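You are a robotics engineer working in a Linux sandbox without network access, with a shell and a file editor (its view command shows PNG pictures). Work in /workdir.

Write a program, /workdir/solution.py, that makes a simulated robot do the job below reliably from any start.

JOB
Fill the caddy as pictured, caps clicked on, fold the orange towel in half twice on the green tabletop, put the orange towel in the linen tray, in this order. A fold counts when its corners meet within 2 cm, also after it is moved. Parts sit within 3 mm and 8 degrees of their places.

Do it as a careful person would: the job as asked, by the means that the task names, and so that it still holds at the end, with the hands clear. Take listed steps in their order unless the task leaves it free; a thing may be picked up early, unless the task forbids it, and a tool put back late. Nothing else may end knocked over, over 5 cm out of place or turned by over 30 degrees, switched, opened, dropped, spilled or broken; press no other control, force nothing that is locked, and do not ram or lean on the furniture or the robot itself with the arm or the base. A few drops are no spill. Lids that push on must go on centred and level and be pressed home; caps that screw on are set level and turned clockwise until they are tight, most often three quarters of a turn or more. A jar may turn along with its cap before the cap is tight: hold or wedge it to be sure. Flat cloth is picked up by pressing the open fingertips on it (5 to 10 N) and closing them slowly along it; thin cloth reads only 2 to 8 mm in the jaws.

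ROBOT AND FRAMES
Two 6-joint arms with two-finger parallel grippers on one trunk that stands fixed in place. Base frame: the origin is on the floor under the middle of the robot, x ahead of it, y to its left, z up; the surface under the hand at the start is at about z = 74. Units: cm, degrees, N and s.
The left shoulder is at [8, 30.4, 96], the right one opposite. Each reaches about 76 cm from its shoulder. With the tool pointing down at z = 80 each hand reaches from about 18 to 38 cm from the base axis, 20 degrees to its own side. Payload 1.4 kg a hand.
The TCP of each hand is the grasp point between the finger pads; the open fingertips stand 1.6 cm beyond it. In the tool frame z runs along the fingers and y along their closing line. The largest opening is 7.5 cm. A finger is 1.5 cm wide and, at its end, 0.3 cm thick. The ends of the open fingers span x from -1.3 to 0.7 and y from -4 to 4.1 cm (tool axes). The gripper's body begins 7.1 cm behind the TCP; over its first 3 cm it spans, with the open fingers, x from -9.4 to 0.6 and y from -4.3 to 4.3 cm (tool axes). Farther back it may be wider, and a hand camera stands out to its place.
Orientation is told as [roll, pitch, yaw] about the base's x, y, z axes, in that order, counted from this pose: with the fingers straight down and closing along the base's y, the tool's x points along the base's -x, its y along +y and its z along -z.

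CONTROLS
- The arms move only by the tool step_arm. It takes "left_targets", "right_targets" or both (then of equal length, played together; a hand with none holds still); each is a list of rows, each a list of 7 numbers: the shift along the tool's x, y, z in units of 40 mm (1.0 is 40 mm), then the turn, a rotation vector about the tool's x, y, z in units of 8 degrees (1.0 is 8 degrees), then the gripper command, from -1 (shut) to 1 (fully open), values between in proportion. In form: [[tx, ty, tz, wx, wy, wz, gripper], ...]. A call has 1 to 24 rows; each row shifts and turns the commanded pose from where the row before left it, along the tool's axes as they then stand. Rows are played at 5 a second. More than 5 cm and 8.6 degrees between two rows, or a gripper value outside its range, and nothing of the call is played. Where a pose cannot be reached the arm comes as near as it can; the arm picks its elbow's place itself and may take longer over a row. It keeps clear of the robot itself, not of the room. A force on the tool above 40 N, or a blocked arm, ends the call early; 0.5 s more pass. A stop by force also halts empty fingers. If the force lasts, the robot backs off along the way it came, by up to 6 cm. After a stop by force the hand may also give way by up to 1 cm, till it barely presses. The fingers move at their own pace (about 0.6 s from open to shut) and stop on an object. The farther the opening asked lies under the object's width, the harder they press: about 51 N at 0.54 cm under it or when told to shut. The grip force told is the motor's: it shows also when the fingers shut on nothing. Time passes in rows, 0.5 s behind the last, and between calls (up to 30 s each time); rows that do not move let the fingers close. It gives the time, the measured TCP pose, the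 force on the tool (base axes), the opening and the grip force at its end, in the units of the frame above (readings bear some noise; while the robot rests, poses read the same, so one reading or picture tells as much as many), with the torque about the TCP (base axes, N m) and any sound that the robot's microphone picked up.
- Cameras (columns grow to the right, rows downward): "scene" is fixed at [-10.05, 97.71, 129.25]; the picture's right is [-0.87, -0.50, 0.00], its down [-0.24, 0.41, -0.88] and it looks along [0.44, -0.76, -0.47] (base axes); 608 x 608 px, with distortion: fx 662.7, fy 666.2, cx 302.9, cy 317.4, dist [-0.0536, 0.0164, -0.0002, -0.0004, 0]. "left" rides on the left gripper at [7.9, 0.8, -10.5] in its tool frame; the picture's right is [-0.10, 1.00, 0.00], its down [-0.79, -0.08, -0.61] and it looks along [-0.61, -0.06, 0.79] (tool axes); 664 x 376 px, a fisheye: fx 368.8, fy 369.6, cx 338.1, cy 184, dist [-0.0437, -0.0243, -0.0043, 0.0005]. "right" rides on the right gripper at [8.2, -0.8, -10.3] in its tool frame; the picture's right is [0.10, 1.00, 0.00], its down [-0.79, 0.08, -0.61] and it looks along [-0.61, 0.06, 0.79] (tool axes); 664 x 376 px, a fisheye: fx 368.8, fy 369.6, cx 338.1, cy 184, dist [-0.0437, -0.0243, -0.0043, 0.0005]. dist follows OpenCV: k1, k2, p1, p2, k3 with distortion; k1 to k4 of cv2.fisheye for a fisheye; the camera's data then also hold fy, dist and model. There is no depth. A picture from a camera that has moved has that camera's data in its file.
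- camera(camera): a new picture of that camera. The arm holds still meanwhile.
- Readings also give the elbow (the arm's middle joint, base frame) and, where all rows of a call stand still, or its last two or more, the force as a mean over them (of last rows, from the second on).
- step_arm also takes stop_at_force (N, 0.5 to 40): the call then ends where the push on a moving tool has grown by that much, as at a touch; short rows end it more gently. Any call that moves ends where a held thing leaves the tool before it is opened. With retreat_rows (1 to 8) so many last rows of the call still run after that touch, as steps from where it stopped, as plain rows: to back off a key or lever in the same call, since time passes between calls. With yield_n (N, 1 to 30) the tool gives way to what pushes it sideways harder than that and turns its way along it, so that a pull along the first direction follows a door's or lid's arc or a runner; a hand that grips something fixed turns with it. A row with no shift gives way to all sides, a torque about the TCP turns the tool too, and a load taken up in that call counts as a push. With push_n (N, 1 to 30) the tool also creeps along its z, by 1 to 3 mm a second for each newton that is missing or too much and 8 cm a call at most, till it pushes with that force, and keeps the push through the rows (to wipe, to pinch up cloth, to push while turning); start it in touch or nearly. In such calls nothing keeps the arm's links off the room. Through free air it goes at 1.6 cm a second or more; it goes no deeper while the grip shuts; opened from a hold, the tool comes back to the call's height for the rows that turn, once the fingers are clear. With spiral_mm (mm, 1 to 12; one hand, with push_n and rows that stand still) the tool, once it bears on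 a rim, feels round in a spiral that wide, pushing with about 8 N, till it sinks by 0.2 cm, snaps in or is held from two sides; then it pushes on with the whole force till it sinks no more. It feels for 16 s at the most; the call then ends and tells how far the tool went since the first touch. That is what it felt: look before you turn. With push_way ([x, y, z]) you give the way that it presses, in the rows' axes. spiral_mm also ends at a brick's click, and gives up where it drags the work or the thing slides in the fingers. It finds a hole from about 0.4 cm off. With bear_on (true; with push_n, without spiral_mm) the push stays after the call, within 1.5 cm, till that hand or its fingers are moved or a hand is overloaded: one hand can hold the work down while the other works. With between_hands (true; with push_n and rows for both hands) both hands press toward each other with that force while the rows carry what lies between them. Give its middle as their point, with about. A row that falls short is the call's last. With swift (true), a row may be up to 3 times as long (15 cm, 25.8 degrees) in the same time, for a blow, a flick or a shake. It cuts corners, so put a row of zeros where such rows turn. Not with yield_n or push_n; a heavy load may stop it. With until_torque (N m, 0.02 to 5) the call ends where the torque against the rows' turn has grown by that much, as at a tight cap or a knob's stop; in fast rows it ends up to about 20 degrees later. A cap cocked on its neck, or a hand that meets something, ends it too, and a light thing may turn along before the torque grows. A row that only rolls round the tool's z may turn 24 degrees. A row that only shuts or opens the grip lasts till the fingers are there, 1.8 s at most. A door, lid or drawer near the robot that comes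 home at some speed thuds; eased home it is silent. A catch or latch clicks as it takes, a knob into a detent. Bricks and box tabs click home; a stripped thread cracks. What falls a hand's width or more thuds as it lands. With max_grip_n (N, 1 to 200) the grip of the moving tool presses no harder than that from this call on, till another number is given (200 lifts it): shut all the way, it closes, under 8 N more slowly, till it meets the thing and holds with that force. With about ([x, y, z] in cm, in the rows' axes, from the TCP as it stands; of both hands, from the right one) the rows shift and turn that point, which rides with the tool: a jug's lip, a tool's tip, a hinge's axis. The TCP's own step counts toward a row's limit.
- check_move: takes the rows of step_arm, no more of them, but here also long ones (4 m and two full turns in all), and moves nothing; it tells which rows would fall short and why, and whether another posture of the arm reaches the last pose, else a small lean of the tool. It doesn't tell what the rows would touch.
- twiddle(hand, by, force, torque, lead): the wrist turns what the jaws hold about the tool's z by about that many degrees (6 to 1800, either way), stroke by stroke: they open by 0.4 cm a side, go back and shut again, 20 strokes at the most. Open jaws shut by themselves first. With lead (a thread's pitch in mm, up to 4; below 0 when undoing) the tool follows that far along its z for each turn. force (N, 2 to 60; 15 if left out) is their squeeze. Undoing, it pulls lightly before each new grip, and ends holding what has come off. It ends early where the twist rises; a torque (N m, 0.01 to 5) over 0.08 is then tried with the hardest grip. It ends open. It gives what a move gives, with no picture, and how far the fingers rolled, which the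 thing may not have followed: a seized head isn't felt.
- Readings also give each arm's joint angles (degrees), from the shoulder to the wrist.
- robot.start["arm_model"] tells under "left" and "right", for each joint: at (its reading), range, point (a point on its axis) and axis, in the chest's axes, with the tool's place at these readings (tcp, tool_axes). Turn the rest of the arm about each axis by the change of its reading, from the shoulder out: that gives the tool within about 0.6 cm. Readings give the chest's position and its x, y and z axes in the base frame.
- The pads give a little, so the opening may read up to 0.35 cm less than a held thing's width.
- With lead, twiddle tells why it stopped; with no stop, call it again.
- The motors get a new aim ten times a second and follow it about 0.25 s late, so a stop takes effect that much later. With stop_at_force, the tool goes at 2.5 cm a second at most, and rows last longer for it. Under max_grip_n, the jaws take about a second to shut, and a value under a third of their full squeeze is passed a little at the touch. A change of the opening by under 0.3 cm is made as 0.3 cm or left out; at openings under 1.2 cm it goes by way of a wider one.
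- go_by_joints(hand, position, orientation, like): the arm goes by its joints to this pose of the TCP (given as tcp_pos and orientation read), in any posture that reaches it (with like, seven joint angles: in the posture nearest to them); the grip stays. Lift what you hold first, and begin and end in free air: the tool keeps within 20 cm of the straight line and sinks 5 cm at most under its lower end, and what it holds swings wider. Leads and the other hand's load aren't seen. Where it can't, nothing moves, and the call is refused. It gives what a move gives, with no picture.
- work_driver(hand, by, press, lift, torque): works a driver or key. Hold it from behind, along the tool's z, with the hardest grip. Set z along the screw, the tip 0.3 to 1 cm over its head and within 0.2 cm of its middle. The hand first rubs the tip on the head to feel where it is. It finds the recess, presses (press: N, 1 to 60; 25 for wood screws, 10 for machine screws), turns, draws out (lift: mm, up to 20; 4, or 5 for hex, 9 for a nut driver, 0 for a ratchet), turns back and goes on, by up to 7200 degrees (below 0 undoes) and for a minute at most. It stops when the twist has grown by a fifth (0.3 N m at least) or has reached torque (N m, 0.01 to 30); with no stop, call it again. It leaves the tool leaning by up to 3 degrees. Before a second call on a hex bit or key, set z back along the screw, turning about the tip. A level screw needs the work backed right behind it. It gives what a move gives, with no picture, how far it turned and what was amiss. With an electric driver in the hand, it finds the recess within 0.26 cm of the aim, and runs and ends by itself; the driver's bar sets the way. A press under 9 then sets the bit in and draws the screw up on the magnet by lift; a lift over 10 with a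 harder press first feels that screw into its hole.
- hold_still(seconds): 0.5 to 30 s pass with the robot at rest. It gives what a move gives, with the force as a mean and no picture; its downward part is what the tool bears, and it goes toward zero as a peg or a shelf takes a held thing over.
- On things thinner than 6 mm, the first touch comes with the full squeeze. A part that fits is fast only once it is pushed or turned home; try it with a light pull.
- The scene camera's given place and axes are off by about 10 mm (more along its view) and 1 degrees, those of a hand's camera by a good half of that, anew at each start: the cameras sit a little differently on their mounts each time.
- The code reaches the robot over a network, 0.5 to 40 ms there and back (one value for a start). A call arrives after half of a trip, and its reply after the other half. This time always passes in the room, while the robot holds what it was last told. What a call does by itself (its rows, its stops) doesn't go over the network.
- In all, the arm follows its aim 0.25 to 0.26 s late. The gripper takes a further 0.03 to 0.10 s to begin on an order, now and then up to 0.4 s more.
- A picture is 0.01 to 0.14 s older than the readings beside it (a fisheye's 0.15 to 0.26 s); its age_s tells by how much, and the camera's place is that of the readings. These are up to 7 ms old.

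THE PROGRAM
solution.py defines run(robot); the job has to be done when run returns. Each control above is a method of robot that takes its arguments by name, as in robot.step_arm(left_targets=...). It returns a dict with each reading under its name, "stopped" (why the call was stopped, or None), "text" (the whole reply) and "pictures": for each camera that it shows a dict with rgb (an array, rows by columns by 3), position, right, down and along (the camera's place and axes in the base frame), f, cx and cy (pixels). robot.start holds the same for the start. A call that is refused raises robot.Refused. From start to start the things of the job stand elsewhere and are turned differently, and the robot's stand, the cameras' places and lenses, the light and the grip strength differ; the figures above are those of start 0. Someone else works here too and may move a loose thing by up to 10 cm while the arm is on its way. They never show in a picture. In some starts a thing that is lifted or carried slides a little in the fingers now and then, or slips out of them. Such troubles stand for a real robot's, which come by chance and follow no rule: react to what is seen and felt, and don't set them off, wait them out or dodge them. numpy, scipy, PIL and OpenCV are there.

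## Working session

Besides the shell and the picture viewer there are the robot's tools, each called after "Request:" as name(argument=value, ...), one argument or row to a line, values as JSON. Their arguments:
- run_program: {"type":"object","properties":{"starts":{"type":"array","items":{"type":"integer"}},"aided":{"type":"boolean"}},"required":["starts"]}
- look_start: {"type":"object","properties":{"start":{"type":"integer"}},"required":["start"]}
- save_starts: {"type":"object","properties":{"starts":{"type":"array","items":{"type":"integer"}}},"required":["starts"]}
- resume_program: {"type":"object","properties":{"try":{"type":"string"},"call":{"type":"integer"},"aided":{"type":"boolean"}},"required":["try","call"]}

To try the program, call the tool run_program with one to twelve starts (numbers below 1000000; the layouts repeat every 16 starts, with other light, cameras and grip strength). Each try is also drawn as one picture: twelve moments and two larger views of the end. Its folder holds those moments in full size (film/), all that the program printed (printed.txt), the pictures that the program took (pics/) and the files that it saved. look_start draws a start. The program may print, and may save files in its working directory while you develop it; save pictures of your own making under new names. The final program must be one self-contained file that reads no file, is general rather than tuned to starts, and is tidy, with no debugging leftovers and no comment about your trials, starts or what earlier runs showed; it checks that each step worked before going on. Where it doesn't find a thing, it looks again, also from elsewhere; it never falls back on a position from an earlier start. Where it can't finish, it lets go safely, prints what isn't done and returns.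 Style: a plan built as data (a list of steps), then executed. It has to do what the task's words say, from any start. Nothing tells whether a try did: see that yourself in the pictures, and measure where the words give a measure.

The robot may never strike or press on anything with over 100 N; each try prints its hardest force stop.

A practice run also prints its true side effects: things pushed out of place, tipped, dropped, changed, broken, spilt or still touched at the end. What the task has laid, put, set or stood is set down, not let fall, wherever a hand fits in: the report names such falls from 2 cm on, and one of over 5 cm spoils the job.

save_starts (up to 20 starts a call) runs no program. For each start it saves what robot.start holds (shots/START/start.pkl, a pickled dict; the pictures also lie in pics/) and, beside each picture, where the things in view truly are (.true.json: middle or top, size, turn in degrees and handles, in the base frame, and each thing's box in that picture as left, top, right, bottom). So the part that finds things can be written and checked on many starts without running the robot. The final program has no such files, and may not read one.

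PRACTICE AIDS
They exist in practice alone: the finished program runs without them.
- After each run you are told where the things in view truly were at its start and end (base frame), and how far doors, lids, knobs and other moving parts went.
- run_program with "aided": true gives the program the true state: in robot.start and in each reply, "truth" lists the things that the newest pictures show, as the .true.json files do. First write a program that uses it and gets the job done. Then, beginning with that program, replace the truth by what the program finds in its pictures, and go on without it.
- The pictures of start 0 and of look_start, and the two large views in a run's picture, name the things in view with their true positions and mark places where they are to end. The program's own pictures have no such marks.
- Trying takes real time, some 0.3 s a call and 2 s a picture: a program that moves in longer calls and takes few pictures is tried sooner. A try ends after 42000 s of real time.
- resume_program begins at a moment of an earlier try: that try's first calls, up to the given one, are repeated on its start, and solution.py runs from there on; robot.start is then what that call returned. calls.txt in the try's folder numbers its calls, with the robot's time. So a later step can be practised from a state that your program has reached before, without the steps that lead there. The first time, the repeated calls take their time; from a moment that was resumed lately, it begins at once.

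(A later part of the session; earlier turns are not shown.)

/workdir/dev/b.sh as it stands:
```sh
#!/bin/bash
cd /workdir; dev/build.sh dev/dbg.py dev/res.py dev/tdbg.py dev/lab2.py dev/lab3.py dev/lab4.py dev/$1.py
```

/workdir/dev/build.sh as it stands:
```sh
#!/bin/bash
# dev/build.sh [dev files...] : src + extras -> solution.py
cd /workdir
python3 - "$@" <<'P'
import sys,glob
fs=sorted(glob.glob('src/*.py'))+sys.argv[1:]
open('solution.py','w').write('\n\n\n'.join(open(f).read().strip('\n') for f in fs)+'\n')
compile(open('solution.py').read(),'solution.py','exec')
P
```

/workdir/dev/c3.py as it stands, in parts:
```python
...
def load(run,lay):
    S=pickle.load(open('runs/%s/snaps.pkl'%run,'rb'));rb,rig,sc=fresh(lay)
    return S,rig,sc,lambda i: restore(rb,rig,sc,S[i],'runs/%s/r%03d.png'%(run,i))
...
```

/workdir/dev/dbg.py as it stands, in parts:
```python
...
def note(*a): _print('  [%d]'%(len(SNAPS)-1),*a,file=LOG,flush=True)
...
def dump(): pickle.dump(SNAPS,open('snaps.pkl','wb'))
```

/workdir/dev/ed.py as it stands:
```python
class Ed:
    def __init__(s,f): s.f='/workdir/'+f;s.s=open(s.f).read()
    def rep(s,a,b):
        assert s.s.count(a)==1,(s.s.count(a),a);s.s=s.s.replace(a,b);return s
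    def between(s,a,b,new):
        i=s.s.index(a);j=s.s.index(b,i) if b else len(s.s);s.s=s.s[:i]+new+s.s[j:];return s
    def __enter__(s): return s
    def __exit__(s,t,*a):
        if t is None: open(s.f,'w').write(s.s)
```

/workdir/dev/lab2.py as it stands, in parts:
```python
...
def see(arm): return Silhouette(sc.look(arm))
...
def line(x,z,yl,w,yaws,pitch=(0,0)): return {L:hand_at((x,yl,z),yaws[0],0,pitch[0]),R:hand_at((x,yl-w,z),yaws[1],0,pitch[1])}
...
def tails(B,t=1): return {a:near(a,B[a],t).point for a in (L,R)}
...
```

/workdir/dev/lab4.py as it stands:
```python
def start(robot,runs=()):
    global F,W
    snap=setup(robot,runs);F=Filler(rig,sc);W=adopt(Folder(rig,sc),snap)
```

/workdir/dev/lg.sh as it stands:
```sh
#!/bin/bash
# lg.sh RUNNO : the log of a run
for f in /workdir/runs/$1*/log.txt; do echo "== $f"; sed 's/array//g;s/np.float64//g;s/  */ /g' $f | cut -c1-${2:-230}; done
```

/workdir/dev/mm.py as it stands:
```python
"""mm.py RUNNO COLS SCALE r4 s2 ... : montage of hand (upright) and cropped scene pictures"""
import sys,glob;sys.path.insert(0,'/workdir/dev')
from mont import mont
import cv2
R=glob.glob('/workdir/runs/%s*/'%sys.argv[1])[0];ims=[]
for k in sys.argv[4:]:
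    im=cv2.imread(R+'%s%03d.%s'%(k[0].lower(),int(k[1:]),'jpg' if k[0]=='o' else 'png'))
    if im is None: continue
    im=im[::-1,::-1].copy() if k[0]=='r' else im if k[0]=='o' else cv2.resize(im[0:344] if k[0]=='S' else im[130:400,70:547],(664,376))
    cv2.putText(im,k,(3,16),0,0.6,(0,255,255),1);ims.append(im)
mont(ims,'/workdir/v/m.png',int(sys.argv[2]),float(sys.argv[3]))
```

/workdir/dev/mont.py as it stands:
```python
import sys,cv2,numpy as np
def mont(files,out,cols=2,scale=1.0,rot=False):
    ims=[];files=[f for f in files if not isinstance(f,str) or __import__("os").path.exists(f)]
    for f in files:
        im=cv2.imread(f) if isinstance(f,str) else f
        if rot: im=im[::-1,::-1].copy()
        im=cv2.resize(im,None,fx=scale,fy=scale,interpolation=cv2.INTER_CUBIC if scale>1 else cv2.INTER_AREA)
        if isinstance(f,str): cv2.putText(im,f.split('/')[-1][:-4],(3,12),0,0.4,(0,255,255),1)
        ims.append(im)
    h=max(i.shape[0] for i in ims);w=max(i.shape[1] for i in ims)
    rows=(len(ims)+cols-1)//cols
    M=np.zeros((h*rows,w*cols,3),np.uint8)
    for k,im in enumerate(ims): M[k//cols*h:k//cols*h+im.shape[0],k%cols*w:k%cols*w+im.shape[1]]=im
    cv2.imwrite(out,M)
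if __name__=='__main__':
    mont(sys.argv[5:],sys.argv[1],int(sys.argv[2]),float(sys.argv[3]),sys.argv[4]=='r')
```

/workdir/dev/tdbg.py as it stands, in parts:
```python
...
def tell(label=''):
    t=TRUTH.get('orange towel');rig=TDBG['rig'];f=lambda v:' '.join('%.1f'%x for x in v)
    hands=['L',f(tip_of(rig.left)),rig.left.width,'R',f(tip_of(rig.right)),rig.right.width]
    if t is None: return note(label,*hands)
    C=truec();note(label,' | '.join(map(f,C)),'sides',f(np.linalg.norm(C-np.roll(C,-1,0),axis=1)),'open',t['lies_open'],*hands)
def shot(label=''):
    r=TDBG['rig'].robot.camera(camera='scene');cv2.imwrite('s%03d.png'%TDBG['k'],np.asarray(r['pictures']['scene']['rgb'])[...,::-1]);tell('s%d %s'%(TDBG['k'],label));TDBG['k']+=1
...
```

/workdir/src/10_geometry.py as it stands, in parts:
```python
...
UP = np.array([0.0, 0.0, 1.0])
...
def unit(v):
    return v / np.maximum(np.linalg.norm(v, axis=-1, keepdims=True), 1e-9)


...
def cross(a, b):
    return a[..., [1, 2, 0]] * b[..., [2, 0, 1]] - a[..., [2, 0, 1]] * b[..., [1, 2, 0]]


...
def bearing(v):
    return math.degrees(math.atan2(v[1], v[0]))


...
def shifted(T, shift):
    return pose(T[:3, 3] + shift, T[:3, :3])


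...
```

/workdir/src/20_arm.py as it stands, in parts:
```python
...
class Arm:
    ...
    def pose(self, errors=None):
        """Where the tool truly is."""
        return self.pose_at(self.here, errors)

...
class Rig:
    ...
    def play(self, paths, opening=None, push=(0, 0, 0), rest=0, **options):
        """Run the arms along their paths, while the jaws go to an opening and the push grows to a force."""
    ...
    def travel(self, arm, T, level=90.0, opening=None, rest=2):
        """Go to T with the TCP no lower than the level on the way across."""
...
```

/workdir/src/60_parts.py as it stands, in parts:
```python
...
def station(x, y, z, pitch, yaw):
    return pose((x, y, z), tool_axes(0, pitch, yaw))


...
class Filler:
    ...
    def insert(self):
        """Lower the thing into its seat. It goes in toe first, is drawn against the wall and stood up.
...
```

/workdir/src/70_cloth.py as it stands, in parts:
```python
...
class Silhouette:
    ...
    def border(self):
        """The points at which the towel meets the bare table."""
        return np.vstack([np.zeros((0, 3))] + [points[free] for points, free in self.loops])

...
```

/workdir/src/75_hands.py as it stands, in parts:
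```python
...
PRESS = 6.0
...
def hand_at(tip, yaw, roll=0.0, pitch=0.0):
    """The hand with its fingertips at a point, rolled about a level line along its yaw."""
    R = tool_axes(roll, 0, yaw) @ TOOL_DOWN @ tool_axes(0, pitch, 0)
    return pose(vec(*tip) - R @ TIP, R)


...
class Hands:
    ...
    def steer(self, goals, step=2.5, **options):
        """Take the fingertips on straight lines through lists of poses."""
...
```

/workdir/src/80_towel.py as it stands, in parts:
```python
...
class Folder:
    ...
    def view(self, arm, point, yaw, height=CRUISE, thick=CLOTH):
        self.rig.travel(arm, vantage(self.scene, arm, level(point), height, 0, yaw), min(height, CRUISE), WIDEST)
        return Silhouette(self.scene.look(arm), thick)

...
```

View /workdir/v/m.png

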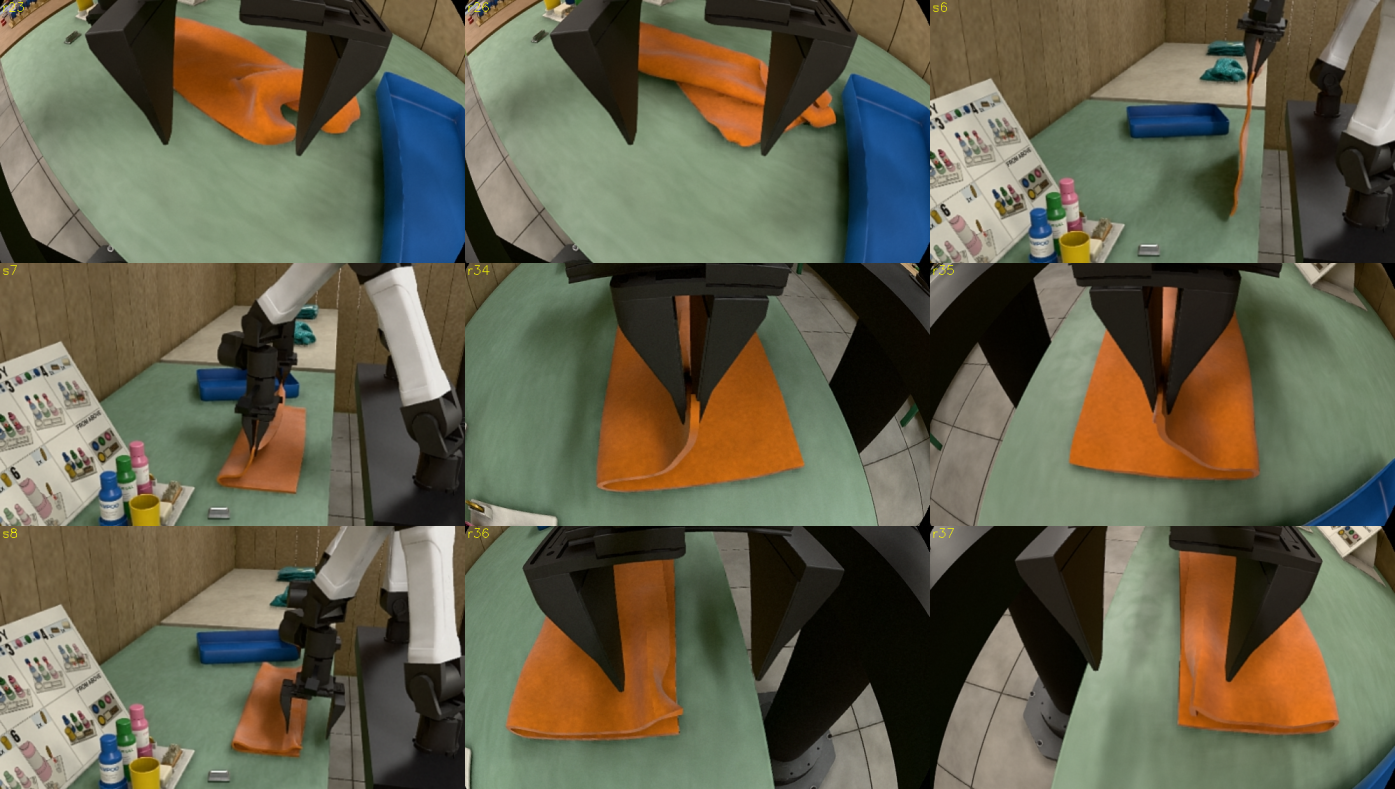

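```bash
cd /workdir && grep -n -E "^(42[1-4]|43[3-7])\b" runs/061_start36/calls.txt | cut -c1-80; python3 - <<'EOF'
import sys;sys.path.insert(0,'/workdir/dev')
from ed import Ed
import pickle
for r in('050_start36','061_start36'):
    S=pickle.load(open('/workdir/runs/%s/snaps.pkl'%r,'rb'))
    for s in S: s['call']+=1
    pickle.dump(S,open('/workdir/runs/%s/snaps.pkl'%r,'wb'))
EOF
cat >> dev/lab4.py <<'EOF'
def strip():
    """middle of the near edge, along (to the right), into, width; by the right camera"""
    m=(W.tails[L]+W.tails[R])/2;u=unit(W.tails[R]-W.tails[L]);f=cross(UP,u)
    S=W.view(R,m+3*f,bearing(f),100,1.0);b=S.border();s,d=(b-m)@u,(b-m)@f
    ends=[np.median(s[(k*s>21)&(d>2)&(d<12)]) for k in(-1,1)];near,far=[np.median(d[(np.abs(s)<8)&(np.abs(d-k)<4)]) for k in(0,15)]
    note('strip',ends,near,far,'own tail',(W.tails[R]-m)@u);return m+np.mean(ends)*u+near*f,u,f,far-near
EOF
cat > dev/e37.py <<'EOF'
def body(robot):
    start(robot,['061_start36']);H.steer({a:[shifted(a.pose(),12*UP)] for a in(L,R)});rig.travel(L,station(24,40,104,0,0),93)
    m,u,f,w=strip();c=m+w/2*f;yaw=bearing(f)
    def at(s,z,d=0): return hand_at(c+s*u+d*f+z*UP,yaw)
    H.steer({R:[at(0,4)]},rest=2,opening=7.2);see(R);tell()
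    rig.play({R:R.line(at(0,0.8),0.7)});rig.play({R:[R.goal]*2},push=-PRESS*UP,rest=1)
    rig.play({R:[R.goal]*16},0.0,-PRESS*UP,rest=2);see(R);tell()
    H.steer({R:[at(0,8)]},1.2);see(R);shot()
    H.steer({R:[at(0,27)]},1.2,rest=8);see(R);shot('hang')
EOF
dev/b.sh e37
```

```text
421:421 696.5 s step_arm
422:422 696.5 s camera
423:423 700.0 s step_arm
424:424 700.0 s camera
433:433 715.8 s camera
434:434 715.8 s camera
435:435 715.9 s camera
436:436 717.1 s step_arm
437:437 718.5 s step_arm
```

Request:
resume_program(
  try="061_start36",
  call=436,
  aided=true,
)

```text
start 36: the program ran to its end; ended at 717 s after 0 calls; force stops 0; side effects: none; picture: runs/062_start36/film.png
truly, at the start (base frame, cm): shampoo bottle middle [27.8, 17.7, 79.1], turned 49.0 degrees; shower gel bottle middle [33.2, 44.6, 79.1], turned -77.0 degrees; conditioner bottle middle [30.1, 26.5, 79.1], turned -146.0 degrees; tooth mug middle [29.7, 38.2, 77.5], turned -1.0 degrees; guest soap middle [31.7, 8.3, 75.1], turned 63.0 degrees; small nail brush middle [45.9, 48.0, 75.2], turned 119.0 degrees; shower coin middle [50.6, 10.3, 75.8], turned -77.0 degrees; blue bottle cap middle [47.5, 15.9, 75.0], turned -74.0 degrees; green bottle cap middle [40.4, 38.8, 75.0], turned 72.0 degrees; pink bottle cap middle [36.2, 20.1, 75.0], turned 7.0 degrees; orange towel middle [44.5, -6.0, 76.1], its own corners [[42.2, -0.8, 74.2], [54.1, -11.9, 74.3], [48.3, -18.4, 74.7], [35.1, 3.6, 74.3]], 25% lying open; green tabletop top [57.0, -6.0, 74.0], turned 90.0 degrees; kit basket top [50.6, -46.2, 74.4], turned -71.0 degrees; token holder middle [50.8, 10.3, 74.7], turned -77.0 degrees; shower caddy middle [55.0, 31.5, 75.7], turned -90.0 degrees
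truly, at the end (base frame, cm): shampoo bottle middle [58.1, 38.7, 79.9], turned 83.0 degrees; shower gel bottle middle [58.2, 32.5, 79.9], turned -97.0 degrees; conditioner bottle middle [58.2, 26.3, 79.9], turned -146.0 degrees; tooth mug middle [51.9, 39.2, 78.3], turned -10.0 degrees; guest soap middle [51.8, 33.2, 75.9], turned 91.0 degrees; small nail brush middle [51.8, 26.5, 76.1], turned 91.0 degrees; shower coin middle [58.4, 21.8, 76.1], turned -89.0 degrees; blue bottle cap middle [58.1, 38.7, 84.9], turned -54.0 degrees; green bottle cap middle [58.2, 32.5, 84.9], turned 62.0 degrees; pink bottle cap middle [58.2, 26.3, 84.9], turned 18.0 degrees; orange towel middle [35.4, -6.6, 74.7], its own corners [[27.9, 18.0, 74.3], [29.7, -31.5, 74.3], [30.7, -31.0, 74.9], [27.5, 17.1, 75.8]], 50% lying open; green tabletop top [57.0, -6.0, 74.0], turned 90.0 degrees; token holder middle [41.9, 28.7, 74.7], turned -77.0 degrees; linen tray middle [50.6, -46.2, 76.2], turned -71.0 degrees; shower caddy middle [54.9, 31.5, 75.7], turned -90.0 degrees
TROUBLE
```

```bash
cd /workdir; dev/lg.sh 062 200;  python3 dev/mm.py 062 3 0.7 r0 r1 r2 r3 s0 s1
```

```text
== /workdir/runs/062_start36/log.txt
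 [-1 c0] ## TROUBLE 
 [-1 c0] begin:2257 < setup:2271 < start:2339 < body:2349 < run:2297[ WARN:0@0.010] global loadsave.cpp:275 findDecoder imread_('/workdir/runs/062_start36/r000.png'): can't open/read file: check file path/integrity
[ WARN:0@0.010] global loadsave.cpp:275 findDecoder imread_('/workdir/runs/062_start36/r001.png'): can't open/read file: check file path/integrity
[ WARN:0@0.010] global loadsave.cpp:275 findDecoder imread_('/workdir/runs/062_start36/r002.png'): can't open/read file: check file path/integrity
[ WARN:0@0.010] global loadsave.cpp:275 findDecoder imread_('/workdir/runs/062_start36/r003.png'): can't open/read file: check file path/integrity
[ WARN:0@0.010] global loadsave.cpp:275 findDecoder imread_('/workdir/runs/062_start36/s000.png'): can't open/read file: check file path/integrity
[ WARN:0@0.010] global loadsave.cpp:275 findDecoder imread_('/workdir/runs/062_start36/s001.png'): can't open/read file: check file path/integrity
Traceback (most recent call last):
  File "/workdir/dev/mm.py", line 11, in <module>
    mont(ims,'/workdir/v/m.png',int(sys.argv[2]),float(sys.argv[3]))
    ~~~~^^^^^^^^^^^^^^^^^^^^^^^^^^^^^^^^^^^^^^^^^^^^^^^^^^^^^^^^^^^^
  File "/workdir/dev/mont.py", line 10, in mont
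    h=max(i.shape[0] for i in ims);w=max(i.shape[1] for i in ims)
ValueError: max() iterable argument is empty
```

View /workdir/v/m.png

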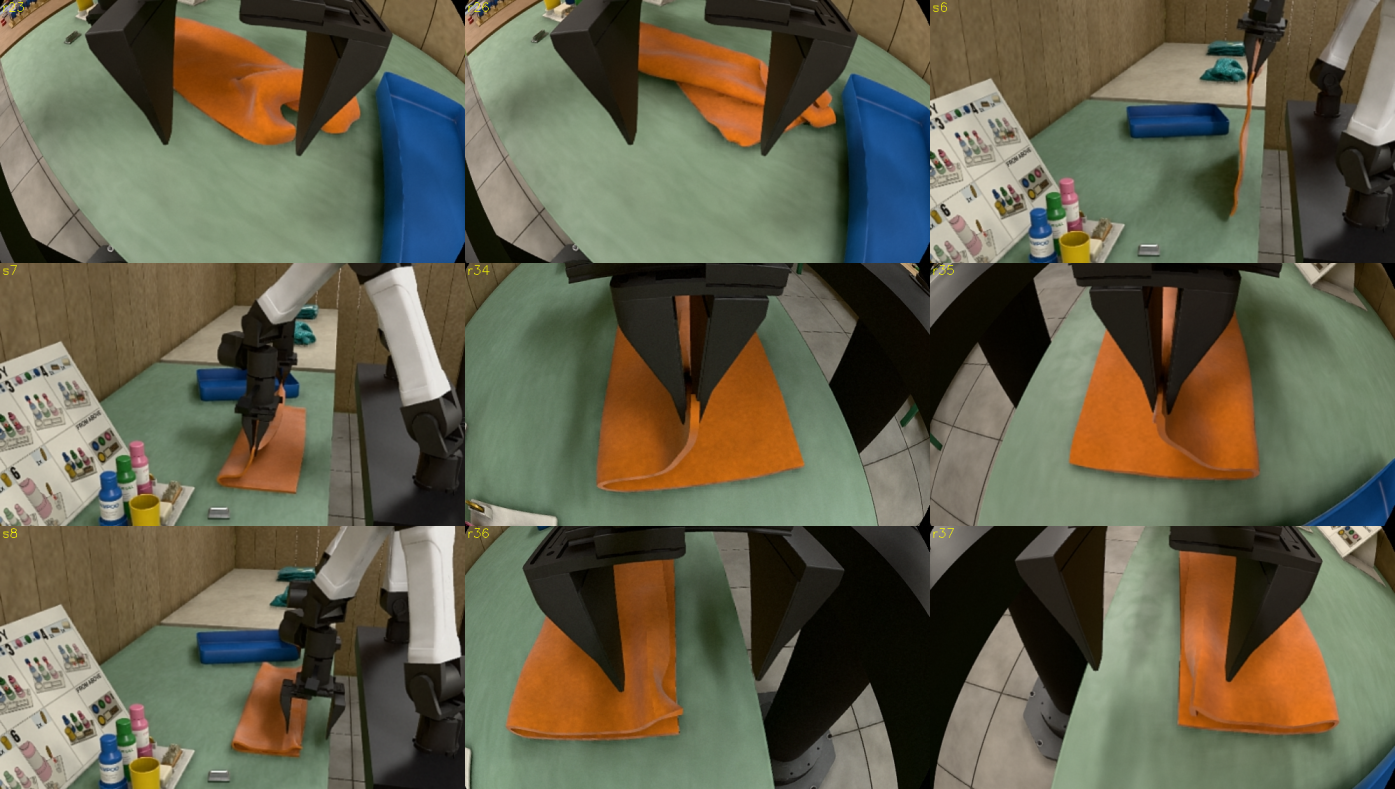

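```bash
cd /workdir && wc -l src/*.py dev/*.py | tail -80
```

```text
    16 dev/c3.py
    18 dev/c4.py
    25 dev/c5.py
     5 dev/c6.py
     9 dev/c7.py
     9 dev/callno.py
     9 dev/d1.py
     6 dev/d2.py
     8 dev/d3.py
    40 dev/dbg.py
    24 dev/e1.py
    13 dev/e10.py
    11 dev/e11.py
    18 dev/e12.py
    37 dev/e13.py
    19 dev/e14.py
    19 dev/e15.py
    25 dev/e16.py
    43 dev/e17.py
    19 dev/e18.py
    53 dev/e19.py
    28 dev/e2.py
    13 dev/e20.py
    10 dev/e21.py
    20 dev/e22.py
    13 dev/e23.py
    10 dev/e24.py
    13 dev/e25.py
    15 dev/e26.py
    15 dev/e27.py
    15 dev/e28.py
    13 dev/e29.py
    35 dev/e3.py
    23 dev/e30.py
     9 dev/e31.py
    26 dev/e32.py
    19 dev/e33.py
    16 dev/e34.py
    15 dev/e35.py
     4 dev/e36.py
     9 dev/e37.py
    14 dev/e4.py
    26 dev/e5.py
    36 dev/e6.py
    21 dev/e7.py
    25 dev/e8.py
    23 dev/e9.py
     9 dev/ed.py
     6 dev/f1.py
    18 dev/f2.py
    10 dev/f3.py
    19 dev/f4.py
     8 dev/f5.py
    13 dev/g1.py
    12 dev/g2.py
     6 dev/g3.py
     8 dev/h1.py
    40 dev/lab2.py
    24 dev/lab3.py
     9 dev/lab4.py
    29 dev/lay.py
    21 dev/lay2.py
    22 dev/lay3.py
    16 dev/lay4.py
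    12 dev/mc.py
    11 dev/mm.py
    16 dev/mont.py
    12 dev/ms.py
    10 dev/reach.py
    12 dev/res.py
    65 dev/rig0.py
    24 dev/rp.py
    79 dev/sfm.py
    12 dev/side.py
    20 dev/sum.py
    10 dev/t1.py
    40 dev/tdbg.py
   151 dev/tw.py
    44 dev/vt.py
  4370 total
```

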